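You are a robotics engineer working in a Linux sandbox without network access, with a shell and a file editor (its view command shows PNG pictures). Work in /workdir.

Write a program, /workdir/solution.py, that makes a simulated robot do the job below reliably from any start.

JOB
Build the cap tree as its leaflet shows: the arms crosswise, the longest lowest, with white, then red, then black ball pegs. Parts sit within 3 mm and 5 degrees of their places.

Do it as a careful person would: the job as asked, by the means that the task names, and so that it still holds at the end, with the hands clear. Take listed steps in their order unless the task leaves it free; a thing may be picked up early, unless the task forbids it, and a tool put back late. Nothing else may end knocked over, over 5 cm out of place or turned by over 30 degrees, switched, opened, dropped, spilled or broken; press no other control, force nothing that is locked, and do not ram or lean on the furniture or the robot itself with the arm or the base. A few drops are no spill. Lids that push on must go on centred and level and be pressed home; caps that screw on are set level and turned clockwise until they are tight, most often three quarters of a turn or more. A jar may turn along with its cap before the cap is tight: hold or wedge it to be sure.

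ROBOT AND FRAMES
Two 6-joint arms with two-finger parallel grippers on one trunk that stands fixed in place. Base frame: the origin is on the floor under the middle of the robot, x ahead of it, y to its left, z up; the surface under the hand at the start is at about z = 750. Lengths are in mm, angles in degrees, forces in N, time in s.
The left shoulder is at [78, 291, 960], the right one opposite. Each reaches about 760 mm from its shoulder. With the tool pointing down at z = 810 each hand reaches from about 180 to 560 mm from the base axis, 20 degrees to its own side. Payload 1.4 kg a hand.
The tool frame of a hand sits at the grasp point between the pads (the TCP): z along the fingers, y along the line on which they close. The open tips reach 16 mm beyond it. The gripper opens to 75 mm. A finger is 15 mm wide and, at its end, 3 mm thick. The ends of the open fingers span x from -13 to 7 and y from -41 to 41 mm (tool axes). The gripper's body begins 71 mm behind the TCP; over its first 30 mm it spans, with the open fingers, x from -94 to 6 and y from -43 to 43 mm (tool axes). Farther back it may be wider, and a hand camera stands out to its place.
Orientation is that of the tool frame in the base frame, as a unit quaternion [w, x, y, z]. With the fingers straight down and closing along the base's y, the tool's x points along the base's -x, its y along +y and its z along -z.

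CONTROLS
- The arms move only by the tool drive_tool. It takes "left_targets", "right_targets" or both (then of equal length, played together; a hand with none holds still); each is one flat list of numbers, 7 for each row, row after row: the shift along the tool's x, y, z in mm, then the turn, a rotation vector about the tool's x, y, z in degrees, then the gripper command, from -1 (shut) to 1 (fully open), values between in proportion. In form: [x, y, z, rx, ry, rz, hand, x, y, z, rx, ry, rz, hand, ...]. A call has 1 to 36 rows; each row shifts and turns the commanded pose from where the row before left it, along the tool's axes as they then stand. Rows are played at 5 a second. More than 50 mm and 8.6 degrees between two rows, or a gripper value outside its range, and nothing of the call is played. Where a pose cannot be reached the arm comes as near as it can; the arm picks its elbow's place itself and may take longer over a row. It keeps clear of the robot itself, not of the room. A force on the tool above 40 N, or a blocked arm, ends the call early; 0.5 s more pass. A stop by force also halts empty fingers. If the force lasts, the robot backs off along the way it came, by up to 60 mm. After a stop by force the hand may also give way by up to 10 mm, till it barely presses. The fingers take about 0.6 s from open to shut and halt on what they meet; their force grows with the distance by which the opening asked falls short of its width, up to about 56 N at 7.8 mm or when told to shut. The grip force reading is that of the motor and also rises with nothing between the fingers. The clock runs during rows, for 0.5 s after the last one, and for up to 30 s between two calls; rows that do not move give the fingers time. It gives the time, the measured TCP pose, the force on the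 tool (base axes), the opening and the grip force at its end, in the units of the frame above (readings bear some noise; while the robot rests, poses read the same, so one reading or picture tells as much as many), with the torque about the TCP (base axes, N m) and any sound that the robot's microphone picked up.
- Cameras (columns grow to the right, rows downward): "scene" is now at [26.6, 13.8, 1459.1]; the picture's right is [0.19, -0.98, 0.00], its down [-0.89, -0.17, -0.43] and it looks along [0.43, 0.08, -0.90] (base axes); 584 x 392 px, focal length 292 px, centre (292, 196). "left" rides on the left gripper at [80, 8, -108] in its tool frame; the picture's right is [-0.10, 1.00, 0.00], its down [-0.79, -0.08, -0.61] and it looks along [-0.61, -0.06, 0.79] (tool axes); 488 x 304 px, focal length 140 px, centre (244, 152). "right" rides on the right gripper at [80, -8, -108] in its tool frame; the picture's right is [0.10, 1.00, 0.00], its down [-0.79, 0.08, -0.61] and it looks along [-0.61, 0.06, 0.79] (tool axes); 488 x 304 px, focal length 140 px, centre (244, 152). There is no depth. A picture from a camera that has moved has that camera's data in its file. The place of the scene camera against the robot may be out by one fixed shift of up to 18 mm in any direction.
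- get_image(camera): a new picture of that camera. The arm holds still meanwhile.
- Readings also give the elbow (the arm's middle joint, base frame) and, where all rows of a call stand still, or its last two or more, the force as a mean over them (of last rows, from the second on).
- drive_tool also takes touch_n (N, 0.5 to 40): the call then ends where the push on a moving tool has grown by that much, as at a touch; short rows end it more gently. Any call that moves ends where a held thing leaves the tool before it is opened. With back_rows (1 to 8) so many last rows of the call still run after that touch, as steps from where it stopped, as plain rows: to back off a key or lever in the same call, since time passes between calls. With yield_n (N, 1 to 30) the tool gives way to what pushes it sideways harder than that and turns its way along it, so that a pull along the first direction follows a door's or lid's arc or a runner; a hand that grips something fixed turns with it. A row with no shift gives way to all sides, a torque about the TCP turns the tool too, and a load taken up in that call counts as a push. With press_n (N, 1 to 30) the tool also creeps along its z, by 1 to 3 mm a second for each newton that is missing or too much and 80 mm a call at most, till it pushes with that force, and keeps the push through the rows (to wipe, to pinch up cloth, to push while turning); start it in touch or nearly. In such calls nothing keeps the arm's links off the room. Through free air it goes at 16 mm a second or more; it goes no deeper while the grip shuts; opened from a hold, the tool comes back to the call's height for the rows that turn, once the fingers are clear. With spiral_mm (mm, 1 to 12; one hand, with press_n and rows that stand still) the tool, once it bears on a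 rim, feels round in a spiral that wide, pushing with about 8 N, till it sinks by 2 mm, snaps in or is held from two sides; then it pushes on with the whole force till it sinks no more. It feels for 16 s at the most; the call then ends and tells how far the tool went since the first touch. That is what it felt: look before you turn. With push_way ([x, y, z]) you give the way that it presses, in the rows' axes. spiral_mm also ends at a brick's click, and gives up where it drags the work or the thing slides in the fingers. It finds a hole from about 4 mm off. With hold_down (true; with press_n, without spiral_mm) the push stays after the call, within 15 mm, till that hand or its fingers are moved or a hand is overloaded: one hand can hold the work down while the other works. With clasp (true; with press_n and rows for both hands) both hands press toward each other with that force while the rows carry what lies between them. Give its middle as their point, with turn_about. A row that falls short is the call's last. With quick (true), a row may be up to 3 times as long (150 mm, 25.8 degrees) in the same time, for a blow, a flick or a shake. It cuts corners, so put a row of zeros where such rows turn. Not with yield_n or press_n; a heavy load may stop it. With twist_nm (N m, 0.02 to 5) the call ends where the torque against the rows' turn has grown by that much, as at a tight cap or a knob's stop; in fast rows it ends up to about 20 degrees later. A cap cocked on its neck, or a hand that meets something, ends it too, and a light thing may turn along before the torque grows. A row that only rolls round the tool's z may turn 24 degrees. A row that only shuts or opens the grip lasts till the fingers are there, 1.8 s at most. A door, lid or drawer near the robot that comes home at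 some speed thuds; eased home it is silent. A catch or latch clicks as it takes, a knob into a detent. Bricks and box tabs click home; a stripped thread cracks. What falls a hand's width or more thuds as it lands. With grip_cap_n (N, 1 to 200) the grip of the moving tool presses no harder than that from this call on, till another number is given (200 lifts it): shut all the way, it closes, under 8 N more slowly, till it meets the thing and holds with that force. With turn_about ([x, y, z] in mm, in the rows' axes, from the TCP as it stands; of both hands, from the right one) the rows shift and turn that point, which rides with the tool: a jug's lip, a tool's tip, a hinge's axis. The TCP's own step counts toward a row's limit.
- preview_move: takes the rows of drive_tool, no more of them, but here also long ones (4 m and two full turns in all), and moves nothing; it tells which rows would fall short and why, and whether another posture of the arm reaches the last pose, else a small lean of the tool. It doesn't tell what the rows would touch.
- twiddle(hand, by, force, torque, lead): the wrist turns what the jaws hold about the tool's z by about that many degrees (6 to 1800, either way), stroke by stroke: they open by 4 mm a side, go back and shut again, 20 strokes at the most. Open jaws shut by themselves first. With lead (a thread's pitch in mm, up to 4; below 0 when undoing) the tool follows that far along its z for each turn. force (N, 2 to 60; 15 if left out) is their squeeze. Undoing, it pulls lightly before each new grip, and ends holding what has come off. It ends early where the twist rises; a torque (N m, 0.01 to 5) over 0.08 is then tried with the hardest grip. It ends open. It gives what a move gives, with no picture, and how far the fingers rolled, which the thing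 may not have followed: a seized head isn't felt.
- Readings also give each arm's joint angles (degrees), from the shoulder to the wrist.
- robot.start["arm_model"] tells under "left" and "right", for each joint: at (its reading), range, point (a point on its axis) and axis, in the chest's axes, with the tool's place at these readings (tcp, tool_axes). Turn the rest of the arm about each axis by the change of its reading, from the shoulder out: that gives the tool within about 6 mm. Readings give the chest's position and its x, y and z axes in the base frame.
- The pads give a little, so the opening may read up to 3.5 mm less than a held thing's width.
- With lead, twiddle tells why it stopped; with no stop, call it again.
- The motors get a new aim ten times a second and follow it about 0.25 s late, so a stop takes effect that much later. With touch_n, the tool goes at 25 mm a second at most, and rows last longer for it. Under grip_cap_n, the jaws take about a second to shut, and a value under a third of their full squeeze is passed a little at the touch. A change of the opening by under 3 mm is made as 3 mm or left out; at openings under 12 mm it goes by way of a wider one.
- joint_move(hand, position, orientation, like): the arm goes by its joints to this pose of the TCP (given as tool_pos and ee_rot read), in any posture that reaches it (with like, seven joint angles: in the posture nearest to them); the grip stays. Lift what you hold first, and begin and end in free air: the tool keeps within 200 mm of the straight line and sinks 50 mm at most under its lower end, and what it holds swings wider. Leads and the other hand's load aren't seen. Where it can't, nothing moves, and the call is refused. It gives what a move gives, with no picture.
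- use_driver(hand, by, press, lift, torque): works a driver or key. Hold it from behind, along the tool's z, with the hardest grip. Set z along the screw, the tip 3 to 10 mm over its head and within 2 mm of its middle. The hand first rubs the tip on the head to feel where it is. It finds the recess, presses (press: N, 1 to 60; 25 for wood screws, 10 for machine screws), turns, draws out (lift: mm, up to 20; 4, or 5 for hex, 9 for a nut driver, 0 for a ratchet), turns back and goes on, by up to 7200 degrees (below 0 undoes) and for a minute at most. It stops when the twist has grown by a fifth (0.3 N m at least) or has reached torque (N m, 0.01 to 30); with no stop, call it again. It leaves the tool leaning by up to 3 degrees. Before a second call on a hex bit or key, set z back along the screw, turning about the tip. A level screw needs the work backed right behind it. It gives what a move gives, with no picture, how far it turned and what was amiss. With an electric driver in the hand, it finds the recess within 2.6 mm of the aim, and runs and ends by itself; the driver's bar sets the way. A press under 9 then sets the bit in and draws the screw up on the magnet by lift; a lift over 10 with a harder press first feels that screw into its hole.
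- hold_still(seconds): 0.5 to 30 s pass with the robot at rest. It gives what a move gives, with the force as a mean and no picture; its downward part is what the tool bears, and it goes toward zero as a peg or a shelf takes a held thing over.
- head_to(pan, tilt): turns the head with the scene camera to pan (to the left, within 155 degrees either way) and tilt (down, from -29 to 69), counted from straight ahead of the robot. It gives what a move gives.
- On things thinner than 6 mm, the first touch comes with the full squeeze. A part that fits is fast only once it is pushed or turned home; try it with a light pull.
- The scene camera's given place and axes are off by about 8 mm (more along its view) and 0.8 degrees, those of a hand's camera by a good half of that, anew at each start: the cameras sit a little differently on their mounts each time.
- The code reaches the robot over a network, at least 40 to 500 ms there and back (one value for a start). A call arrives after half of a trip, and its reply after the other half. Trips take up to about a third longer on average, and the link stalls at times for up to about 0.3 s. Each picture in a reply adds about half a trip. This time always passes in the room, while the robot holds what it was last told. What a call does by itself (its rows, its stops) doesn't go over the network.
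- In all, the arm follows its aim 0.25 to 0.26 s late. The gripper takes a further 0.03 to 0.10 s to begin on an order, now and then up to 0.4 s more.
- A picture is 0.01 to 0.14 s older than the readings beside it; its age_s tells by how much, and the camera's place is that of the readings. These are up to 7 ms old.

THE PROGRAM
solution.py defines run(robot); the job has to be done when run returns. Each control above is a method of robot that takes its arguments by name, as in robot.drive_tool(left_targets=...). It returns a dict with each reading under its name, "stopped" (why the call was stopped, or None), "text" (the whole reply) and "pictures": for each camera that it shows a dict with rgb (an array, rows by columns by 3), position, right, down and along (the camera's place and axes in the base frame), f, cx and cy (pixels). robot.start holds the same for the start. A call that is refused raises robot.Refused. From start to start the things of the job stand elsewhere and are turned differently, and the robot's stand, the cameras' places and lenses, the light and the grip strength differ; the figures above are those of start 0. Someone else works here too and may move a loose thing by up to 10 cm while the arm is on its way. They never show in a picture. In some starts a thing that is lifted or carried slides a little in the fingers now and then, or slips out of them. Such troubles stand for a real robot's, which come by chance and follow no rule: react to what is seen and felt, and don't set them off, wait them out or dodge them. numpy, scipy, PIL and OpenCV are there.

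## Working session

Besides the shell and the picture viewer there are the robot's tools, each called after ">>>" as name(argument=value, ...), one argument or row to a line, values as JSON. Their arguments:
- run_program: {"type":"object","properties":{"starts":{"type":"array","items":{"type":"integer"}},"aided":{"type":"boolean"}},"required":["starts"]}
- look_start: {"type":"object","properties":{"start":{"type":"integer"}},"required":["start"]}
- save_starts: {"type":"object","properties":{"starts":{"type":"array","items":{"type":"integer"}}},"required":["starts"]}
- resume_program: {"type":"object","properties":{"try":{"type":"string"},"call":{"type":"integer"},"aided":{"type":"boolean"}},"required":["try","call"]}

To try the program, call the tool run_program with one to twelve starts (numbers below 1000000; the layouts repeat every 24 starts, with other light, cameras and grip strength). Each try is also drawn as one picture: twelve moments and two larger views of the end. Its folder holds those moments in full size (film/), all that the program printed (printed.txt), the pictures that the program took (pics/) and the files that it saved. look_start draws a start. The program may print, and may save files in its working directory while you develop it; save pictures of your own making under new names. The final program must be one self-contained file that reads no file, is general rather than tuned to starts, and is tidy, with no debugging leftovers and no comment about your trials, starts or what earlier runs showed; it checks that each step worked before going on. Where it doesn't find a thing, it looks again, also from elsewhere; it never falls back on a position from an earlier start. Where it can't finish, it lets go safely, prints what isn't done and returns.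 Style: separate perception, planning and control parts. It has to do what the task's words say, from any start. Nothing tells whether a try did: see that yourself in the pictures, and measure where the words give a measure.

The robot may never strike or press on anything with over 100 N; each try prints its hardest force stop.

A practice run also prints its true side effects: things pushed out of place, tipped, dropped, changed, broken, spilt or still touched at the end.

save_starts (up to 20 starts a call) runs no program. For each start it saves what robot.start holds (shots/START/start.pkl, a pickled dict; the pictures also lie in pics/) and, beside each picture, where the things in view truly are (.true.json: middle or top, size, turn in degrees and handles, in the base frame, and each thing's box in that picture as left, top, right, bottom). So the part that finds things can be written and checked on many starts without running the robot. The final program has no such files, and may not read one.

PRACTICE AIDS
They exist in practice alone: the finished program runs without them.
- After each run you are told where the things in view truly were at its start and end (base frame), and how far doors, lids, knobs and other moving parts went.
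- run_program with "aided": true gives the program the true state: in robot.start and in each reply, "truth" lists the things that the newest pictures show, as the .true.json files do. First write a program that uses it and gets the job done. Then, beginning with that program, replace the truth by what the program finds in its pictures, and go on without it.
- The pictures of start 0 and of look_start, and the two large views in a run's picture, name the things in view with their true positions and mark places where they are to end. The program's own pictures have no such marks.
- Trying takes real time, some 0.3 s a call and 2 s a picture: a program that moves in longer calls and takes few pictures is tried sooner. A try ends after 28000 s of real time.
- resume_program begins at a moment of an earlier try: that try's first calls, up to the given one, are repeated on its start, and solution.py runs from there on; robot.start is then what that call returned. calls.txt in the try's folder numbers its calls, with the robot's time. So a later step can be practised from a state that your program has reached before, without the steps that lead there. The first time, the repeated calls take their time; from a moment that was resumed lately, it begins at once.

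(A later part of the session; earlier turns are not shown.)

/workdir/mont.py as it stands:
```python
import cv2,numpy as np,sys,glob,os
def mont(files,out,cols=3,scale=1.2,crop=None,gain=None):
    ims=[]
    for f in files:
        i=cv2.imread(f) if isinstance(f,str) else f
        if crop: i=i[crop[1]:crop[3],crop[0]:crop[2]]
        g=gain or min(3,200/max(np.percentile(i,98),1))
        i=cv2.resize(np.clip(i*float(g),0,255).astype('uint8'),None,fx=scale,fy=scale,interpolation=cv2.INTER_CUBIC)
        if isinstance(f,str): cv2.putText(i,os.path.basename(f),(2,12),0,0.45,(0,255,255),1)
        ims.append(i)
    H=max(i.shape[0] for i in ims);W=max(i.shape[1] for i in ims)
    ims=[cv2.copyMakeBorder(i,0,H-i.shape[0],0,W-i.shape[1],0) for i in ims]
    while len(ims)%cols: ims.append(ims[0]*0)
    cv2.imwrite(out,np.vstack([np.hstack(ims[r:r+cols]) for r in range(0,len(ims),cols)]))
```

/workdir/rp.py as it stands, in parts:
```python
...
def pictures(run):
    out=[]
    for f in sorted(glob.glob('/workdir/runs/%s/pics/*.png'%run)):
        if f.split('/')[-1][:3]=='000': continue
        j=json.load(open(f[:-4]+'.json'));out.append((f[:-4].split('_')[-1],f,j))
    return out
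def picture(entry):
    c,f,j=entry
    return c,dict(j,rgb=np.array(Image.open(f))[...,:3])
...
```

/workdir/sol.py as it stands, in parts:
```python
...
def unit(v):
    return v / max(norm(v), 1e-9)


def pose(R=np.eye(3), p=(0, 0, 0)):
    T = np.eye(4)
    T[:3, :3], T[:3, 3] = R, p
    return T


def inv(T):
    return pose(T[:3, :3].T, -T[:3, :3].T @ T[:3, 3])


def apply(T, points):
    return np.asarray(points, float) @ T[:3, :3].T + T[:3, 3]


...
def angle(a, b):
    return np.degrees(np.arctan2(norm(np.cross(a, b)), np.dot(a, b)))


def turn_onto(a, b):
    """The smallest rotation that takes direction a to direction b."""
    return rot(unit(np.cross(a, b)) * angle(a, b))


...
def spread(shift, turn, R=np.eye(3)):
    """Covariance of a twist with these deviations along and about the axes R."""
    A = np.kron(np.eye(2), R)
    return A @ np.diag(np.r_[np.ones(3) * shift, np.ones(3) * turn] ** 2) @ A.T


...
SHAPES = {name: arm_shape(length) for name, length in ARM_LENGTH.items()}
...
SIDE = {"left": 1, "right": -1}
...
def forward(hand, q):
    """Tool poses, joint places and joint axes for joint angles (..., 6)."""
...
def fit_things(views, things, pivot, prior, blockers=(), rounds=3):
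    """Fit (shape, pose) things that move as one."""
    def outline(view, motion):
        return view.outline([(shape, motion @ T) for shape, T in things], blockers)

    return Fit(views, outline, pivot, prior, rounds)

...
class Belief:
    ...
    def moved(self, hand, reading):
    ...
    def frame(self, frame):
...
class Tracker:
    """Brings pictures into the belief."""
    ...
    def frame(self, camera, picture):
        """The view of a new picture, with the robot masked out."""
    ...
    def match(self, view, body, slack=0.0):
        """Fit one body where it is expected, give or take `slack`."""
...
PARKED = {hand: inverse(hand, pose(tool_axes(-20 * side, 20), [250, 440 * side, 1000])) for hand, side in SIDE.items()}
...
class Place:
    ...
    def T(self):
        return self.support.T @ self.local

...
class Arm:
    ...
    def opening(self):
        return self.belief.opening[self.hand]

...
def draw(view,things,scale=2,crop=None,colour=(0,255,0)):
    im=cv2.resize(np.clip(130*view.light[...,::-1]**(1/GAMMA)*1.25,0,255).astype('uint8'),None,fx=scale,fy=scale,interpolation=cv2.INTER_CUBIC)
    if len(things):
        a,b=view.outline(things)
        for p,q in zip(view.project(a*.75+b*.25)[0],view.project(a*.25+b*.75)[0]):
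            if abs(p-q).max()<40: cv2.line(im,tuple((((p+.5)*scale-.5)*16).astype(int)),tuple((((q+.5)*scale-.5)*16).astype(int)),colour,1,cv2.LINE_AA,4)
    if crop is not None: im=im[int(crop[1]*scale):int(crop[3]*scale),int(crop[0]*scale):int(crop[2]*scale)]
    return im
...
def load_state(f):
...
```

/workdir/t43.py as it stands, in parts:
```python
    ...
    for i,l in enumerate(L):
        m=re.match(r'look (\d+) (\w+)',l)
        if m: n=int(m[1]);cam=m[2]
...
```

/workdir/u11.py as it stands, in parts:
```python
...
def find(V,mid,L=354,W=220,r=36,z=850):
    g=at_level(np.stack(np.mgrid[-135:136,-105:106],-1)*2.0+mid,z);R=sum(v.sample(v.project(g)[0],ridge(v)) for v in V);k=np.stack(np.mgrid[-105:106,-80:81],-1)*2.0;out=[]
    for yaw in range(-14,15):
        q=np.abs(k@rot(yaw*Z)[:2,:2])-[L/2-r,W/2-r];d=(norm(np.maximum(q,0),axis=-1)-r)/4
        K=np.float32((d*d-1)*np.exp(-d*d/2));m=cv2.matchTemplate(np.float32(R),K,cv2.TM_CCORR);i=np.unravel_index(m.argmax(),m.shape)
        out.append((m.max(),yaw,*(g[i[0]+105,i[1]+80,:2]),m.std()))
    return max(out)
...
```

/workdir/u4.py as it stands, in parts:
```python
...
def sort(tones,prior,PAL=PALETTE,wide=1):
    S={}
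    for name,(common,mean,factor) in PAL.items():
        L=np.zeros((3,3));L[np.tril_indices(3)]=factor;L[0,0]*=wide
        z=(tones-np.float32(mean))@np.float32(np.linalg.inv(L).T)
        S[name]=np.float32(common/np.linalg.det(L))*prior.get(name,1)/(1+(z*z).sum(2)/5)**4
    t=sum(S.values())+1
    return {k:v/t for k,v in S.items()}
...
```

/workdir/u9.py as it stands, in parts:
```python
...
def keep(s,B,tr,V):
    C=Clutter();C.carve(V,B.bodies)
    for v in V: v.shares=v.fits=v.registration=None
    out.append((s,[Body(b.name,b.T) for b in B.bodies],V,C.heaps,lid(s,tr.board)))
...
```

```bash
cd /workdir && grep -nE "^(MOVE|TROUBLE|PLAN|MISS)|take in|shoved" runs/034_start52/log.txt | cut -c1-190 | awk 'NR<=200' | grep -vE "^[0-9]+:PLAN" | head -90; grep -E "^PLAN" runs/034_start52/log.txt | cut -c1-150 | sed -n '1p;10p;14p;18p'
```

```text
4:   take in 0.80 long arm [457.2 291.6 765.2] tilt 0 err [-7.8 11.6  0.2 -1.   0. ]
5:   take in 0.79 medium arm [447.1 384.4 765.2] tilt 0 err [-3.9 12.4  0.2 -1.2  0. ]
6:   take in 0.75 foot [375.1  75.5 819.1] tilt 0 err [-10.9  13.5   0.1  10.    0. ]
7:   take in 0.75 short arm [458.3 226.  765.2] tilt 0 err [-6.7 11.   0.2 -0.8  0. ]
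19:   take in 0.86 white peg [ 404.8 -168.2  802.3] tilt 0 err [-2.1 -0.8  0.8 -0.   0. ]
20:   take in 0.80 white peg [333.3 -92.5 802.3] tilt 0 err [-1.5 -0.1  0.7  0.   0.1]
21:   take in 0.78 block [518.4 -10.2 800.3] tilt 0 err [-1.5 -1.8  0.3 -0.2  0. ]
22:   take in 0.76 red peg [ 332.9 -167.   802.3] tilt 0 err [-2.   0.4  0.7  0.   0. ]
23:   take in 0.72 block [ 579.7 -171.3  800.3] tilt 0 err [-1.2 -1.9  0.3  4.5  0. ]
29:   take in 0.76 red peg [ 686.9 -104.7  769.7] tilt 72 err [ 0.8 -1.4  0.1 -0.  -0.8]
35:   take in 0.72 black peg [ 349.9 -227.5  800.2] tilt 0 err [-2.7 -0.8  0.7  0.   0.1]
41:   take in 0.80 top [ 563.  -281.8  771.9] tilt 80 err [-1.8 -2.1 -0.4 -0.6 -1.2]
53:   take in 0.60 black peg [ 563.3 -347.6  769.4] tilt 77 err [-4.7 18.2  0.8 -0.   4.4]
57:MOVE short arm [458.9 218.9 764. ] left cost 4.7 stop [564.3 162.4 758.2] t0 griptilt 40 op 51 z [ 64.  -0. -76.] [ 45. -46. -77.]
105:MOVE long arm [464.  282.6 764.2] left cost 0.4 direct griptilt 25 op 51 z [ 43.  -0. -90.] [  6. -42. -91.]
168:MISS long arm 0 0 0
198:MISS long arm 0 0 0
225:MISS long arm -1.80 0 0
275:MOVE block [522.3 -11.3 800.3] left cost 0.3 direct griptilt 40 op 51 z [ 36. -53. -77.] [ 11. -63. -77.]
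338:MOVE white peg [ 407.  -170.   802.6] right cost 0.0 direct griptilt 29 op 55 z [ 49. -11. -86.] [ 41. -28. -87.]
390:MISS white peg 0 0 0
409:MISS white peg 0 0 0
431:MISS white peg -1.80 0 0
452:MISS white peg 1.80 0 0
475:MISS white peg 0 1.80 2
498:MISS white peg 0 -1.80 -2
521:MISS white peg 0 0 0
544:MISS white peg -3.40 0 0
567:MISS white peg 3.40 0 0
588:MISS white peg -1.90 -2 2
612:MISS white peg 1.90 2 -2
635:MISS white peg -1.90 2 0
658:MISS white peg 1.90 -2 0
708:MOVE white peg [335.1 -93.8 802.3] left cost 0.0 direct griptilt 29 op 55 z [ 49.   7. -87.] [  9. -48. -87.]
810:MOVE medium arm [447.9 376.6 764.1] left cost 0.5 direct griptilt 29 op 51 z [ 50.  11. -86.] [ 49.  10. -87.]
883:MOVE block [ 583.4 -171.3  800.8] right cost 0.1 direct griptilt 40 op 51 z [ 64.  -7. -77.] [ 63.  12. -77.]
943:MOVE red peg [ 689.4 -104.4  769.3] right cost 7.6 stop [ 436.3 -280.6  756.7] t72 griptilt 29 op 55 z [ 69.   3. -72.] [ 34.  59. -73.]
985:MOVE red peg [ 335.6 -169.4  802. ] left cost 0.4 direct griptilt 29 op 55 z [ 22. -44. -87.] [ 47. -16. -87.]
1052:MOVE red peg [ 414.3 -316.8  769. ] right cost 0.8 direct griptilt 40 op 55 z [ 31.  48. -82.] [ 63.  12. -77.]
1123:MOVE short arm [566.4 162.2 765.2] left cost 1.4 direct griptilt 45 op 51 z [ 49. -51. -71.] [ 12. -69. -71.]
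1136:TROUBLE the short arm is not where it was
1142:   take in 0.73 short arm [558.8  63.7 765.3] tilt 0 err [-0.5  1.1  0.3 -0.3  0. ]
1153:MOVE short arm [559.7  62.  765.3] right cost 11.6 SHOVE stop [531.4  90.3 758.3] t0 griptilt 45 op 0 z [ 50.  50. -71.] [ 50.  50. -71.]
1171:   shoved short arm [539.3  91.  765.2] tilt 0 err [ 2.  -0.5  0.2  0.   0.2]
1173:MOVE short arm [539.3  91.  765.2] left cost 8.6 direct griptilt 50 op 51 z [ 53. -55. -64.] [ 13. -75. -65.]
1249:MOVE top [ 569.9 -282.3  772.4] right cost 5.9 stop [ 460.  -344.8  767.2] t81 griptilt 61 op 65 z [ 28.  24. -93.] [ 33.  16. -93.]
1291:MOVE top [ 431.4 -372.2  774. ] right cost 1.2 direct griptilt 50 op 65 z [ 52.  24. -82.] [ 69.  33. -64.]
1354:TROUBLE no way to bring the black peg to its place
1367:TROUBLE no way to bring the black peg to its place
1380:TROUBLE no way to bring the black peg to its place
1393:TROUBLE no way to bring the black peg to its place
1406:MOVE black peg [ 570.7 -347.7  769. ] right cost 17.9 stop [ 351.2 -408.1  756.8] t73 griptilt 98 op 55 z [ 20. -31. -93.] [ 42.  11. -90.]
1412:TROUBLE the black peg is not where it was
1430:   take in 0.66 black peg [ 569.4 -349.4  771.3] tilt 48 err [  3.7  -0.1  -2.3  -0.  -24.3]
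1432:MOVE black peg [ 569.4 -349.4  771.3] right cost 8.5 stop [ 336.5 -168.4  760.5] t0 griptilt 0 op 55 z [ 46. -60. -66.] [  -0.   -0. -100.]
1445:TROUBLE the right hand met something
1449:MOVE black peg [ 356.3 -228.6  800.1] left cost 0.8 direct griptilt 40 op 55 z [ 25. -60. -76.] [ 64.  -5. -77.]
1518:MOVE black peg [ 572.4 -349.3  768.9] right cost 6.1 direct griptilt 48 op 55 z [ 14.  10. -98.] [ 69.  29. -67.]
1586:TROUBLE the black peg did not stay where it was put
1606:   take in 0.62 black peg [669.6  60.9 768.9] tilt 71 err [ 1.7  0.1 -0.8 -0.  -1.6]
1608:TROUBLE no way to bring the black peg to its place
1621:TROUBLE no way to bring the black peg to its place
1634:TROUBLE no way to bring the black peg to its place
1647:TROUBLE no way to bring the black peg to its place
1660:TROUBLE no way to bring the black peg to its place
1673:TROUBLE no way to bring the black peg to its place
1686:TROUBLE no way to bring the black peg to its place
1699:TROUBLE no way to bring the black peg to its place
1712:TROUBLE no way to bring the black peg to its place
1725:TROUBLE no way to bring the black peg to its place
1738:TROUBLE no way to bring the black peg to its place
1751:TROUBLE no way to bring the black peg to its place
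1764:TROUBLE no way to bring the black peg to its place
PLAN la 0.3 bb 0.1 wp 0.0 wp 0.1 ma 0.3 bb 0.2 rp 0.1 rp 6.5 sa 6.2E tt 1.7 bp 4.6 bp 0.5
PLAN rp 0.8 sa 1.4 tt 1.7 bp 5.0 bp 0.5
PLAN tt 5.2 bp 40.0 bp 0.5
PLAN bp 40.0 bp 0.5
```

View /workdir/runs/034_start52/film.png

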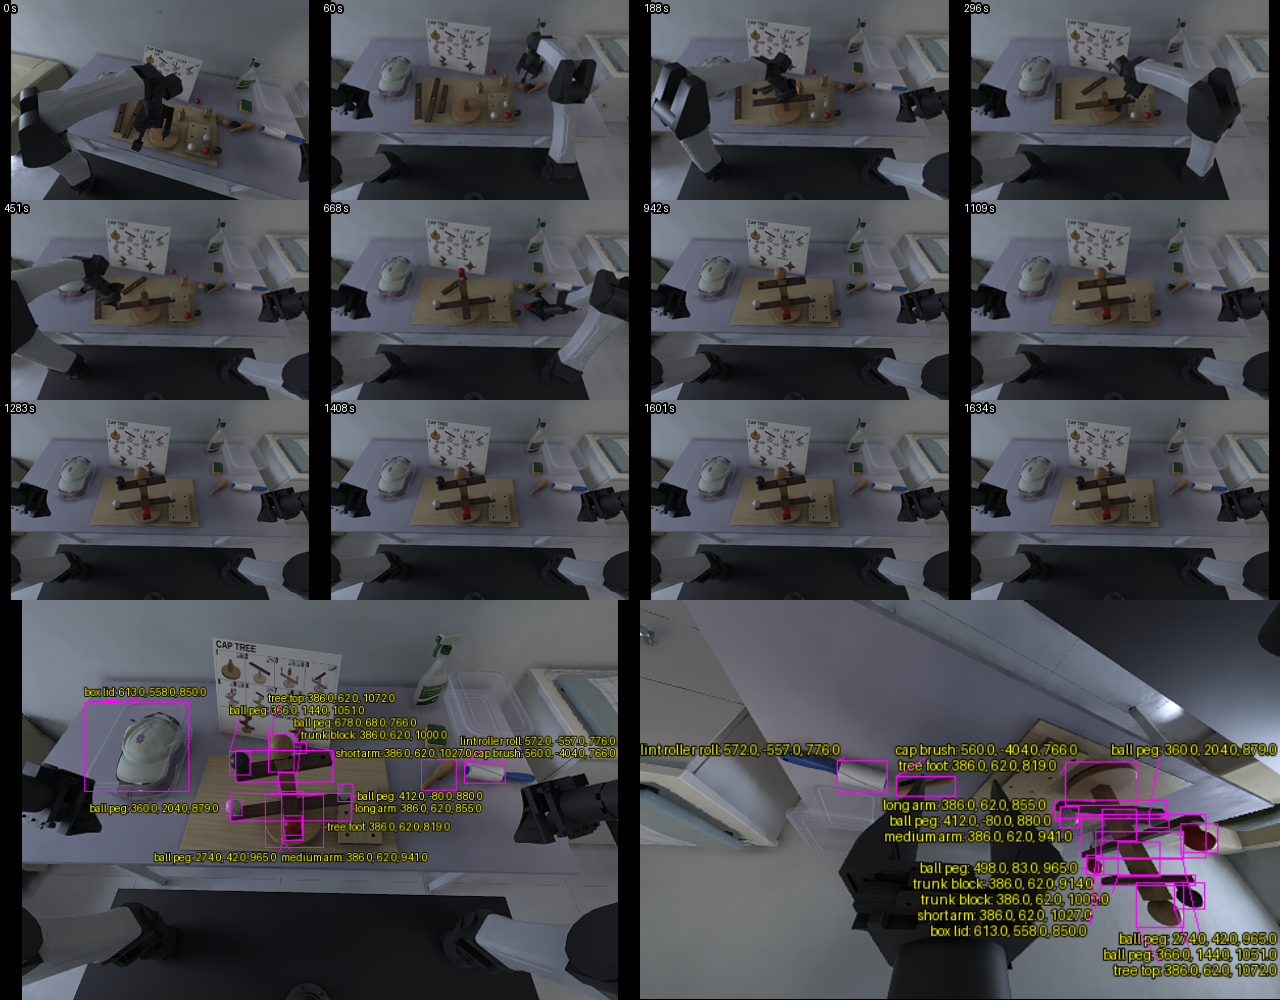

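```bash
cd /workdir && sed -n 1518,1590p runs/034_start52/log.txt | grep -v "^play" | cut -c1-170; echo; sed -n 338,707p runs/034_start52/log.txt | grep -E "ready|held|confirm|down|after|rim" | cut -c1-150
```

```text
MOVE black peg [ 572.4 -349.3  768.9] right cost 6.1 direct griptilt 48 op 55 z [ 14.  10. -98.] [ 69.  29. -67.]
look 211 right t1592 reg 0.84 bb:94/44 bp:67/74
   recapture black peg here 9.3 0.68 best 12.4 0.75 c0.76 [ -0.1   0.    0.4  -1.1   4.4 -15.6] False
   confirm q0.68 c0.75 black peg [ 572.  -348.6  769.2] tilt 48 err [  7.    0.8  -4.4  -0.  -24.3]
look 212 right t1595 reg 0.84 bb:93/43 bp:68/70
   recapture black peg here 10.6 0.68 best 14.0 0.76 c0.77 [ -0.1  -0.3   0.4  -0.2   3.9 -14.7] False
   confirm q0.68 c0.70 black peg [ 571.7 -348.4  769.3] tilt 48 err [  6.6   1.   -4.3  -0.  -24.2]
look 213 right t1601 reg 0.95 bb:94/49
   recapture black peg here 4.6 0.58 best 5.3 0.59 c0.62 [ 1.  -1.2  1.1 -1.  -0.2 -0.4] False
   held black peg [ 569.9 -347.9  792. ] tilt 48 err [  6.8   1.5  -3.5  -0.  -24.2]
   local black peg [67.   5.  22.4]
look 214 right t1617 reg 0.74 bb:86/99 ma:59/97 sa:78/69 bb:82/98 tt:79/81 rp:90/83 bp:84/71
   recapture black peg here 7.3 0.66 best 5.0 0.66 c0.60 [  0.4   0.4   0.1  10.1 -21.5   5.9] False
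   in hand q0.66 c0.50 [-0.3  0.4  0.4 -0.1 -1.1 -0.2] False
   watch black peg off [-0.2 -2.6 61.5  0.1  0.  -0. ] bt 0.5 true 0 relerr [  7.   -3.   -1.7  -0.4 -34. ]
   recapture foot here 92.8 0.77 best 92.8 0.77 c0.00 [-0.6  0.3 -0.1  0.1  0.2  0.2] False
look 215 right t1621 reg 0.83 bb:83/99 sa:76/73 wp:77/99
   recapture black peg here 1.5 0.64 best 2.6 0.82 c0.44 [-5.  -0.2  0.3  5.8 -2.6 -2.5] False
   in hand q0.64 c0.47 [ 0.5  0.3  0.3 -0.3  0.   0.2] False
   watch black peg off [-0.1  0.1 23.4 -0.1  0.2 -0. ] bt 0.5 true 0 relerr [  7.2  -2.2  -1.9  -0.4 -34.8]
look 216 right t1623 reg 0.77 bb:82/99 sa:71/53 wp:80/98
   recapture black peg here 5.3 0.61 best 5.4 0.63 c0.52 [-0.3  0.1  0.3  0.  -2.6 -0.7] False
   in hand q0.61 c0.54 [-0.3  0.2  0.3  0.  -1.2 -0.3] False
   watch black peg off [-1.8 -0.5 16.8 -0.2  0.1  0. ] bt 0.6 true 0 relerr [  6.5  -2.7  -1.5  -0.5 -34.8]
   ready black peg off [-0.8 -0.4 15.8  0.2  0.  -0. ] bt 0.6 true 0 relerr [  7.5  -3.8  -2.5  -0.5 -35. ]
   probe black peg off [-0.9 -0.   7.6 -0.1  0.2  0. ] bt 0.6 true 0 relerr [  7.5  -2.3  -2.7  -0.5 -34.8]
look 217 right t1630 reg 0.79 bb:85/99 sa:69/53 wp:78/96
   recapture black peg here 3.9 0.72 best 5.6 0.67 c0.56 [ 2.1  0.3  0.1 -4.6 18.7 -7.2] False
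   in hand q0.72 c0.51 [ 2.6  0.5  0.5 -0.6 -0.4 -0.4] False
   watch black peg off [-2.4 -0.1  8.4 -0.3  0.3  0. ] bt 0.5 true 0 relerr [  6.   -2.3  -2.3  -0.9 -34.7]
   prefer 6.2 0.68 / 2.5 0.69 [ 0.6 -0.5  1.9  2.3 -0.   1.3]
   touch black peg off [-2.4 -0.1  8.4 -0.3  0.3  0. ] bt 0.5 true 0 relerr [  6.   -2.3  -2.3  -0.9 -34.7]
   lower 1.35 0.73
   lower -0.50 0.41
look 218 right t1641 reg 0.70 bb:83/98 ma:57/73 sa:81/70 bb:86/0? bb:90/0? wp:69/95
   recapture black peg here 1.8 0.56 best 5.4 0.68 c0.60 [  1.9   0.5   0.2   2.9  21.  -16.2] False
   in hand q0.56 c0.63 [ 1.4  0.6  0.5 -0.4 -0.7 -0.3] False
   watch black peg off [-2.2  0.2  0.1  1.  -0.8 -0. ] bt 1.5 true 0 relerr [ 10.2  -2.5  -2.6   1.1 -35.1]
   prefer 21.7 0.81 / -8.4 0.31 [ 0.2 -1.4  3.3 10.4  1.3 -1.4]
   touch black peg off [-2.2  0.2  0.1  1.  -0.8 -0. ] bt 1.5 true 0 relerr [ 10.2  -2.5  -2.6   1.1 -35.1]
   down black peg off [-2.2  0.2  0.1  1.  -0.8 -0. ] bt 1.5 true 0 relerr [ 10.2  -2.5  -2.6   1.1 -35.1]
look 219 right t1648 reg 0.69 bb:87/98 ma:57/97 sa:78/74 bb:82/97 tt:81/82 wp:76/98 bp:89/76 bp:44/1?
   recapture black peg here -3.7 0.44 best 1.5 0.46 c0.01 [ 3.6 -1.6  2.5 -5.3  1.7 -4.6] False
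   after black peg off [-3.7 -0.3  0.5  0.4  0.  -0. ] bt 0.4 true 0 relerr None
TROUBLE the black peg did not stay where it was put
look 220 scene t1653 reg 0.76 bb:78/98 la:71/81 ff:68/90 ma:78/76 sa:80/74 bb:95/93 tt:86/90 wp:66/91 wp:81/92 rp:88/94 bp:77/79
look 221 left t1660 reg 0.68 bb:88/99 la:62/95 ff:63/98 wp:87/98

   confirm q0.65 c0.95 white peg [ 406.9 -169.9  802.5] tilt 0 err [-0.4 -0.4  1.  -0.   0.2]
   confirm q0.69 c0.90 white peg [ 407.  -169.7  802.5] tilt 0 err [-0.4 -0.1  1.  -0.   0.2]
   held white peg [ 406.4 -169.6  825.9] tilt 1 err [-0.3 -0.5  0.3 -0.   0.6]
   ready white peg off [-1.2  0.5 15.3 -0.   0.1  0. ] bt 0.1 true 0 relerr [ 0.9  0.7  0.8 -0.1 -0.9]
   rim white peg off [-0.7  1.3 11.8 -1.1 -0.3 -0. ] bt 1.0 true 1 relerr [ 0.2  1.7 -0.2  0.  -0.8]
   ready white peg off [-0.8  0.7 16.2  0.   0.2  0. ] bt 0.4 true 0 relerr [ 0.4  1.7 -0.2  0.  -0.8]
   rim white peg off [-0.6  0.7 11.8 -1.3 -0.3 -0. ] bt 1.8 true 2 relerr [ 0.2  1.9 -0.1 -0.  -0.2]
   ready white peg off [-2.   1.4 15.7 -0.3  0.1  0. ] bt 0.4 true 0 relerr [ 0.1  1.6 -0.7 -0.3 -1.1]
   rim white peg off [-2.8  2.1 13.  -1.7 -0.4 -0. ] bt 2.3 true 2 relerr [ 0.1  1.4  0.7 -0.2 -0.8]
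   ready white peg off [ 1.   0.1 16.3  0.2  0.1 -0. ] bt 0.4 true 0 relerr [ 0.1  2.  -1.2 -0.6 -0.8]
   rim white peg off [ 0.8 -0.4 12.7 -1.7 -0.   0. ] bt 2.2 true 2 relerr [-1.1  1.8  0.5 -0.6 -0.7]
   ready white peg off [ 0.1  2.2 15.3  0.2  0.1  0. ] bt 0.4 true 0 relerr [ 0.2  0.1 -0.2 -0.8 -0.8]
   rim white peg off [-0.   1.2 11.7 -2.6 -0.8 -0. ] bt 2.6 true 3 relerr [-0.3  1.8  0.7 -0.6 -0.3]
   ready white peg off [-1.6 -0.8 16.7 -0.1  0.2  0. ] bt 0.5 true 0 relerr [-1.4  2.2 -1.  -0.9 -0.9]
   rim white peg off [-1.3 -2.5 13.  -2.3 -0.1  0. ] bt 2.7 true 3 relerr [-1.2  1.  -0.2 -0.7 -0.2]
   ready white peg off [-1.1  0.2 16.  -0.2  0.1  0. ] bt 0.5 true 0 relerr [ 0.   0.3 -0.8 -0.9 -1.1]
   rim white peg off [-1.5  0.1 12.9 -2.3 -0.3  0. ] bt 2.8 true 3 relerr [-0.4  1.5  0.4 -0.7 -0.2]
   ready white peg off [-4.   2.3 16.   0.3 -0.  -0. ] bt 0.6 true 0 relerr [ 0.1  1.1 -1.  -0.7 -1.7]
   rim white peg off [-3.3  3.2 12.9 -1.4 -0.3  0. ] bt 2.3 true 2 relerr [-0.3  1.3 -0.4 -0.5 -1.4]
   ready white peg off [ 1.9 -1.2 15.9  0.1  0.2  0. ] bt 0.6 true 0 relerr [ 0.   1.7 -0.1 -0.9 -0.9]
   rim white peg off [ 2.2 -1.3 13.  -1.6 -0.3  0. ] bt 2.5 true 2 relerr [ 0.2  0.8 -0.7 -0.6 -1.7]
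   ready white peg off [-3.1  0.3 16.3  0.   0.   0. ] bt 0.6 true 0 relerr [ 0.   1.2 -1.7 -1.  -1. ]
   rim white peg off [-4.1 -0.5 12.9 -1.9 -0.4 -0. ] bt 2.5 true 2 relerr [-0.2  0.9 -0.8 -0.6 -0.9]
   ready white peg off [ 1.1  0.5 15.3 -0.1  0.1  0. ] bt 0.6 true 0 relerr [-0.8  2.5 -0.8 -0.9 -1. ]
   rim white peg off [ 2.5  0.1 13.  -2.3 -0.4 -0. ] bt 3.0 true 3 relerr [-0.6  1.4  0.  -0.9 -0.4]
   ready white peg off [-1.1  3.4 16.1  0.  -0.1 -0. ] bt 0.7 true 0 relerr [-1.   1.3 -1.3 -1.1 -2. ]
   rim white peg off [-1.   2.3 12.7 -1.7 -0.4  0. ] bt 2.5 true 2 relerr [ 0.1  1.5  0.1 -0.7 -0.8]
   ready white peg off [-0.2 -1.9 16.4 -0.2 -0.   0. ] bt 0.7 true 0 relerr [ 1.3  2.6 -1.9 -0.1 -1.2]
   rim white peg off [-0.3 -2.5 13.  -2.1 -0.4 -0. ] bt 2.8 true 2 relerr [-1.4  0.7 -0.6 -0.9 -2.1]
   ready white peg off [ 0.7  3.2 16.2 -0.2  0.2  0. ] bt 0.7 true 0 relerr [-1.   2.2 -1.2 -1.  -1.1]
   down white peg off [ 0.4  1.3  2.8 -0.1 -0.5 -0. ] bt 0.4 true 0 relerr [-0.3  0.9 -0.6 -0.9 -1. ]
   after white peg off [-1.4  2.2  1.5 -0.  -0.  -0. ] bt 1.0 true 1 relerr [-1.7  2.5  0.5 -0.7 -0. ]
```

```bash
cd /workdir && python3 -c "
from mont import mont
mont(['runs/034_start52/o%d_right.jpg'%i for i in (211,213,214,216,217,218)],'m.png',3,1.0,(240,60,740,460))
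"; grep -n "peg" src/a_geometry.py src/c_vision.py src/f_search.py | cut -c1-170
```

```text
src/a_geometry.py:275:    peg=Shape([ball(18.95, 42), cylinder(10.5, PIN_LENGTH, 27), cylinder(4.2, 0, PIN_LENGTH)], centre=(0, 0, 42)),
src/a_geometry.py:288:        self.shape = SHAPES["peg" if self.kind == "peg" else name]
src/a_geometry.py:289:        self.colour = {"board": "board", "arm": "walnut", "peg": name.split()[0]}.get(self.kind, "timber")
src/f_search.py:11:         "peg": (18, (19, 30, 42, 54), (0, 0, 0), 73)}
```

View /workdir/m.png

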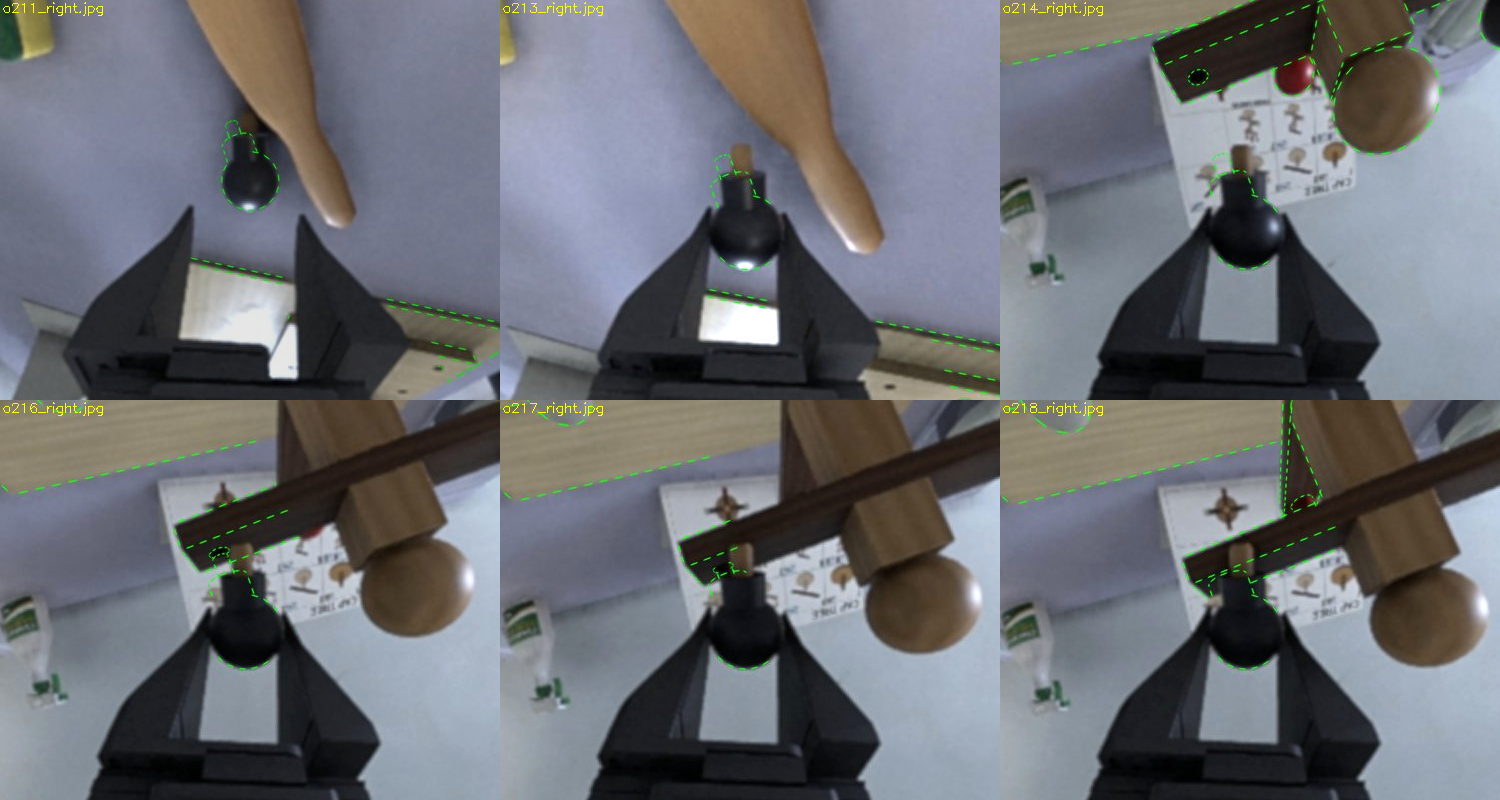

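```bash
cd /workdir && export OMP_NUM_THREADS=1 && ls runs/034_start52/state*.pkl | tr '\n' ' '; ls runs/034_start52/pics | sed -n '420,440p' | tr '\n' ' '; grep -n "def fit_things" -B62 -A14 src/c_vision.py | sed -n 1,110p; grep -n "^def turned\|^def twist\|^def rot\b\|^def rot(\|^def spread\|^def shifted" -A6 src/a_geometry.py | cut -c1-150
```

```text
runs/034_start52/states1.pkl runs/034_start52/states10.pkl runs/034_start52/states11.pkl runs/034_start52/states12.pkl runs/034_start52/states13.pkl runs/034_start52/states14.pkl runs/034_start52/states15.pkl runs/034_start52/states16.pkl runs/034_start52/states17.pkl runs/034_start52/states18.pkl runs/034_start52/states19.pkl runs/034_start52/states2.pkl runs/034_start52/states20.pkl runs/034_start52/states3.pkl runs/034_start52/states4.pkl runs/034_start52/states5.pkl runs/034_start52/states6.pkl runs/034_start52/states7.pkl runs/034_start52/states8.pkl runs/034_start52/states9.pkl runs/034_start52/statet141.pkl runs/034_start52/statet171.pkl runs/034_start52/statet176.pkl runs/034_start52/statet181.pkl runs/034_start52/statet186.pkl runs/034_start52/statet192.pkl runs/034_start52/statet201.pkl runs/034_start52/statet219.pkl runs/034_start52/statet226.pkl runs/034_start52/statet231.pkl runs/034_start52/statet236.pkl runs/034_start52/statet241.pkl runs/034_start52/statet246.pkl runs/034_start52/statet251.pkl runs/034_start52/statet256.pkl runs/034_start52/statet261.pkl runs/034_start52/statet266.pkl runs/034_start52/statet271.pkl runs/034_start52/statet276.pkl runs/034_start52/statet281.pkl runs/034_start52/statet286.pkl 793_left.png 797_left.json 797_left.png 801_left.json 801_left.png 805_left.json 805_left.png 808_left.json 808_left.png 812_right.json 812_right.png 815_right.json 815_right.png 822_right.json 822_right.png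 825_right.json 825_right.png 827_right.json 827_right.png 829_right.json 829_right.png 193-
194-
195-class Fit:
196-    """The motion that lays an outline onto the edges in some views, within a prior covariance.
197-
198-    `outline(view, motion)` gives the visible pieces after that motion. The result is `motion` and
199-    its `twist` about the pivot, the views' `information` on it, and `quality`, the matched share.
200-    """
201-
202-    def __init__(self, views, outline, pivot, prior, rounds=3):
203-        L, z = np.linalg.cholesky(prior + 1e-6 * np.eye(6)), np.zeros(6)
204-        self.quality = self.size = self.score = 0.0
205-        self.twist, self.motion = np.zeros(6), np.eye(4)
206-        self.information, self.pull = np.zeros((6, 6)), np.zeros(6)
207-        for turn in range(rounds):
208-            edges = [Edges(view, *outline(view, twist(L @ z, pivot))) for view in views]
209-            weight = np.concatenate([e.weight for e in edges])
210-            if weight.sum() < 3:
211-                return
212-            J = np.vstack([e.jacobian(pivot + (L @ z)[:3]) for e in edges]) @ L
213-            z, curvature, match = self._solve(edges, weight, J, z, wide=turn == 0)
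214-        back = np.linalg.inv(L)
215-        self.twist, self.motion = L @ z, twist(L @ z, pivot)
216-        self.information, self.pull = back.T @ curvature @ back, back.T @ (curvature @ z + z)
217-        self.size = weight.sum()
218-        self.quality = match @ weight / self.size
219-        self.score = np.log((CLUTTER + match) / (CLUTTER + 0.3)) @ weight - z @ z / 2
220-
221-    def misfit(self, covariance):
222-        """How many deviations the fitted twist is from none at all, if this covariance is allowed for."""
223-        weighted = np.linalg.solve(np.eye(6) + self.information @ covariance, self.information @ self.twist)
224-        return np.sqrt(max(self.twist @ weighted, 0))
225-
226-    @staticmethod
227-    def _solve(edges, w, J, z, wide):
228-        scatter = np.percentile(norm(J, axis=1), 70) if wide else 0
229-        peaks = [e.peaks(np.ceil(np.clip(3 * scatter, 4, 45)), 8 if scatter > 2 else 3) for e in edges]
230-        place, strength = (np.vstack(part) for part in zip(*peaks))
231-        place = place + (J @ z)[:, None]
232-
233-        def likeness(guesses, blur):
234-            return strength * np.exp(-0.5 * (((guesses @ J.T)[..., None] - place) / blur) ** 2)
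235-
236-        def merit(guesses, blur):
237-            return np.log(CLUTTER + likeness(guesses, blur).max(2)) @ w - 0.5 * (guesses ** 2).sum(1)
238-
239-        guesses, blurs = z[None], [1.1, 0.9, 0.7, 0.6, 0.5, 0.5]
240-        if scatter > 0.8:
241-            blur = np.clip(scatter / 3, 1, 3)
242-            guesses = np.random.default_rng(0).normal(size=(int(np.clip(40 * scatter ** 2, 60, 1500)), 6))
243-            guesses[0] = z
244-            merits = np.concatenate([merit(part, blur) for part in np.array_split(guesses, 10)])
245-            guesses, blurs = guesses[np.argsort(-merits)[:20]], np.geomspace(blur, 0.6, 8)
246-        for blur in blurs:
247-            share = likeness(guesses, blur)
248-            share *= (w / blur ** 2)[:, None] / (CLUTTER + share.sum(2, keepdims=True))
249-            curvature = (J.T * share.sum(2)[:, None]) @ J
250-            guesses = np.linalg.solve(curvature + np.eye(6), ((share * place).sum(2) @ J)[..., None])[..., 0]
251-        k = np.argmax(merit(guesses, 0.7))
252-        return guesses[k], curvature[k], likeness(guesses[k:k + 1], 0.7)[0].max(1)
253-
254-
255:def fit_things(views, things, pivot, prior, blockers=(), rounds=3):
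256-    """Fit (shape, pose) things that move as one."""
257-    def outline(view, motion):
258-        return view.outline([(shape, motion @ T) for shape, T in things], blockers)
259-
260-    return Fit(views, outline, pivot, prior, rounds)
261-
53:def shifted(T, d):
54-    return pose(T[:3, :3], T[:3, 3] + d)
55-
56-
57:def turned(T, yaw, pivot):
58-    """The pose turned about the upright through the pivot."""
59-    return twist(np.r_[0, 0, 0, yaw * Z], pivot) @ T
60-
61-
62-def at_level(xy, z):
63-    return np.concatenate([xy, np.full(xy.shape[:-1] + (1,), z)], -1)
--
66:def rot(vector):
67-    return cv2.Rodrigues(np.radians(np.asarray(vector, float)))[0]
68-
69-
70-def spin(axis, degrees):
71-    """Rotations about a coordinate axis, for an array of angles."""
72-    c, s = np.cos(np.radians(degrees)), np.sin(np.radians(degrees))
--
92:def twist(d, pivot):
93-    """The motion that turns by d[3:] about the pivot and shifts by d[:3]."""
94-    R = rot(d[3:])
95-    return pose(R, pivot - R @ pivot + d[:3])
96-
97-
98-def gap_between(A, B, pivot):
--
111:def spread(shift, turn, R=np.eye(3)):
112-    """Covariance of a twist with these deviations along and about the axes R."""
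113-    A = np.kron(np.eye(2), R)
114-    return A @ np.diag(np.r_[np.ones(3) * shift, np.ones(3) * turn] ** 2) @ A.T
115-
116-
117-def box(length, width, z0, z1, x=0.0, y=0.0):
```

```bash
cd /workdir && export OMP_NUM_THREADS=1 && cat > t_sw.py <<'E'
from rp import *
import re,sys,time
def dirs(n):
    k=np.arange(n)+.5;z=1-2*k/n;a=k*np.pi*(1+5**.5);return np.c_[np.sqrt(1-z*z)*np.cos(a),np.sqrt(1-z*z)*np.sin(a),z]
def landscape(run,n,name,state='s1'):
    B,C,S,pl=load_state('/workdir/runs/%s/state%s.pkl'%(run,state));tr=Tracker(B);tr.finger_fits=dict.fromkeys(SIDE,9)
    c,p=picture(pictures(run)[n-1]);B.opening[c]=36
    other=[h for h in SIDE if h!=c][0];B.moved(other,forward(other,PARKED[other])[0])
    v=tr.frame(c,p);T=B.frame(c);out=[]
    shape=SHAPES['peg']
    for d in dirs(260):
        if abs(d[1])>.7: continue
        R=T[:3,:3]@turn_onto(Z,d);P=pose(R,T[:3,3]-R@shape.centre)
        f=fit_things([v],[(shape,P)],T[:3,3],spread((3,1.5,3),5,T[:3,:3]))
        Q=inv(T)@f.motion@P;out.append((f.score,f.quality,Q[:3,2],apply(Q,shape.centre)))
    out.sort(key=lambda a:-a[0]);keep=[]
    for o in out:
        if all(angle(o[2],k[2])>11 for k in keep): keep.append(o)
    return keep
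if __name__=='__main__':
    for n in (213,214,216):
        t=time.time();K=landscape('034_start52',n,'black peg');print(n,time.time()-t)
        for s,q,d,c in K[:6]: print('  %.1f q%.2f'%(s,q),'pitch %.0f side %.0f'%(np.degrees(np.arctan2(d[0],-d[2])),np.degrees(np.arcsin(d[1]))),c)
E
python3 t_sw.py
```

```text
213 2.4892404079437256
  0.1 q0.48 pitch -57 side 9 [ 4.3 -0.8  5. ]
  -0.2 q0.49 pitch -35 side 7 [ 4.4 -1.1  4. ]
  -0.3 q0.48 pitch 120 side -41 [-6.  -0.9 -2. ]
  -1.2 q0.42 pitch -67 side -15 [-3.3 -0.4 -4.4]
  -1.8 q0.43 pitch 143 side -41 [-5.7 -0.5 -2.4]
  -1.9 q0.39 pitch 114 side -19 [ 3.1  0.6 -1.1]
214 2.161957263946533
  13.9 q0.73 pitch -71 side 8 [ 0.8 -0.3  3. ]
  9.5 q0.74 pitch -56 side 10 [ 0.6 -0.2  3.3]
  9.1 q0.64 pitch -93 side 8 [ 1.5 -0.4  2.7]
  6.9 q0.79 pitch 38 side -10 [ 0.1 -0.2  3.8]
  6.7 q0.79 pitch 45 side 3 [-0.  -0.2  4. ]
  6.7 q0.79 pitch 28 side -19 [-0.  -0.2  4. ]
216 2.1693921089172363
  13.2 q0.72 pitch -71 side 9 [ 1.3 -0.5  2.4]
  9.9 q0.63 pitch -97 side 8 [ 1.7 -0.6  2. ]
  8.0 q0.73 pitch -55 side 10 [ 0.4 -0.5  3.4]
  7.7 q0.69 pitch -49 side 23 [-0.2 -0.3  4. ]
  6.3 q0.74 pitch -110 side -29 [ 2.5 -0.2  1.4]
  6.3 q0.65 pitch -22 side 8 [ 0.6 -0.7  3.2]
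```

```bash
cd /workdir && export OMP_NUM_THREADS=1 && cat > t_sw2.py <<'E'
from t_sw import *
run='034_start52'
B,C,S,pl=load_state('/workdir/runs/%s/state%s.pkl'%(run,'t219'));tr=Tracker(B);tr.finger_fits=dict.fromkeys(SIDE,9)
ims=[]
for n in (213,214):
    c,p=picture(pictures(run)[n-1]);B.opening[c]=36;v=tr.frame(c,p);T=B.frame(c)
    d=np.array([np.sin(np.radians(-71)),np.sin(np.radians(8)),-np.cos(np.radians(-71))]);d=unit(d)
    R=T[:3,:3]@turn_onto(Z,d);shape=SHAPES['peg'];P=pose(R,apply(T,[.8,-.3,3])-R@shape.centre)
    f=fit_things([v],[(shape,P)],T[:3,3],spread((3,1.5,3),5,T[:3,:3]));print(n,f.score,f.quality,f.size,f.twist,P[:3,3])
    ims.append(draw(v,[(shape,f.motion@P)],4,(190,50,300,180)))
cv2.imwrite('m.png',np.hstack(ims))
E
python3 t_sw2.py; grep -n "class Edges" -A48 src/c_vision.py
```

```text
213 1.0701618878769814 0.5021110835040481 21.21488523363445 [ 1.6 -2.5 -4.7  4.4 -0.1  1.6] [ 576.8 -388.2  773.4]
214 13.190468940764799 0.7029382580253322 24.62782357282462 [-0.   0.2  0.  -1.4 -0.4  0.2] [ 578.5 -385.8  777.5]
149:class Edges:
150-    """Pieces of a model's outline laid over a picture, and the picture's edges beside each."""
151-
152-    def __init__(self, view, starts, ends):
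153-        along = view.project(ends)[0] - view.project(starts)[0]
154-        length = norm(along, axis=1)
155-        ok = (length > 1) & (length < 40)
156-        self.view, self.points, self.along = view, ((starts + ends) / 2)[ok], along[ok]
157-        self.uv = view.project(self.points)[0]
158-        self.normal = (along[:, ::-1] * [-1, 1] / np.maximum(length, 1e-9)[:, None])[ok]
159-        self.weight = np.minimum(length[ok] / 6, 1)
160-
161-    def jacobian(self, pivot):
162-        """Pixels that each piece moves along its normal for a twist about the pivot."""
163-        R = self.view.T[:3, :3]
164-        q = (self.points - self.view.eye) @ R
165-        g = np.c_[self.normal, -(self.normal * q[:, :2]).sum(1) / q[:, 2]] * self.view.f / q[:, 2:] @ R.T
166-        return np.c_[g, np.radians(np.cross(self.points - pivot, g))]
167-
168-    def contrast(self, reach):
169-        """Offsets along the normals, and there the slope of the colour and its weight by brightness."""
170-        offsets = np.arange(-reach - 1.5, reach + 1.6, 0.5)
171-        grid = (self.uv[:, None, None] + np.linspace(-0.4, 0.4, 5)[:, None, None] * self.along[:, None, None]
172-                + offsets[:, None] * self.normal[:, None, None])
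173-        inside = np.clip(grid, 0, np.array(self.view.free.shape[::-1]) - 1)
174-        light = self.view.sample(inside, self.view.light).mean(1)
175-        colour = 130 * light ** (1 / GAMMA)
176-
177-        def slope(values):
178-            step = values[:, 4:] - values[:, :-4]
179-            grey = step.mean(2, keepdims=True)
180-            return np.sqrt(grey[..., 0] ** 2 + 3 * ((step - grey) ** 2).mean(2))
181-
182-        return offsets[2:-2], slope(light), slope(colour) * 2 / np.sqrt(colour[:, 2:-2].mean(2) + 20)
183-
184-    def peaks(self, reach, keep):
185-        """Offsets and strengths (0 to 1) of the strongest edges beside each piece."""
186-        offsets, slope, contrast = self.contrast(reach)
187-        left, middle, right = slope[:, :-2], slope[:, 1:-1], slope[:, 2:]
188-        strength = np.where((middle > left) & (middle >= right), contrast[:, 1:-1], 0)
189-        place = offsets[1:-1] + (strength > 0) * 0.25 * (left - right) / np.minimum(left - 2 * middle + right, -1e-9)
190-        best = np.argsort(-strength, 1)[:, :keep]
191-        strength = np.take_along_axis(strength, best, 1) ** 2
192-        return np.take_along_axis(place, best, 1), strength / (strength + 1)
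193-
194-
195-class Fit:
196-    """The motion that lays an outline onto the edges in some views, within a prior covariance.
197-
```

View /workdir/m.png

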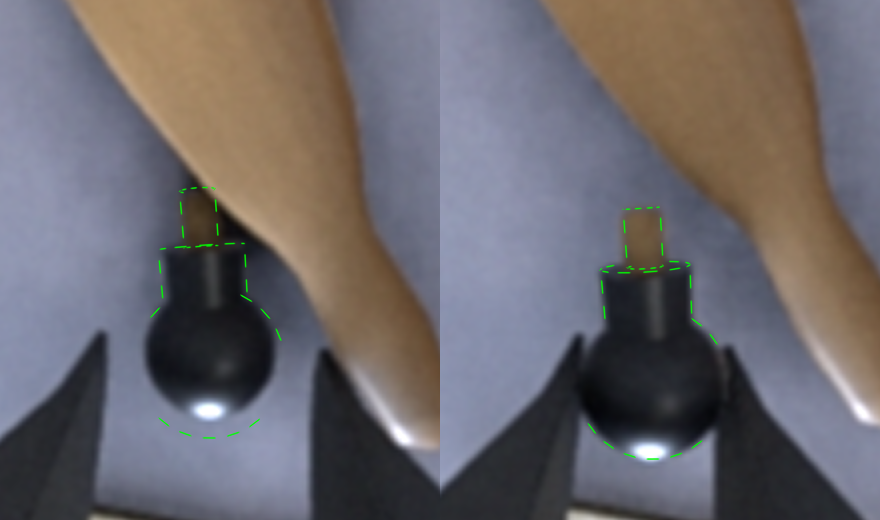

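```bash
cd /workdir && export OMP_NUM_THREADS=1 && cat > t_sw3.py <<'E'
from t_sw import *
import pickle
from multiprocessing import Pool
def cases(run):
    out=[];n=0;cur=None
    for l in open('/workdir/runs/%s/log.txt'%run):
        m=re.match(r'look (\d+) ',l)
        if m: n=int(m.group(1))
        m=re.match(r'\s+held (\w+ peg)',l)
        if m: cur=[m.group(1),[n],l[l.find('err'):].strip()];out.append(cur)
        if l.startswith('MOVE'): cur=None
        if cur and re.match(r'\s+watch \w+ peg',l) and len(cur[1])<3: cur[1].append(n)
    return [(run,)+tuple(c) for c in out]
def work(c):
    run,name,ns,err=c
    return c,[landscape(run,n+1,name) for n in ns]
if __name__=='__main__':
    runs=[r.split('/')[-1] for r in sorted(glob.glob('/workdir/runs/03[34]_*')+glob.glob('/workdir/runs/029_*'))]
    C=[c for r in runs if glob.glob('/workdir/runs/%s/states1.pkl'%r) for c in cases(r)];print(len(C))
    R=Pool(2).map(work,C[:130]);pickle.dump(R,open('sw.pkl','wb'))
E
timeout 570 python3 t_sw3.py
```

```text
139
```

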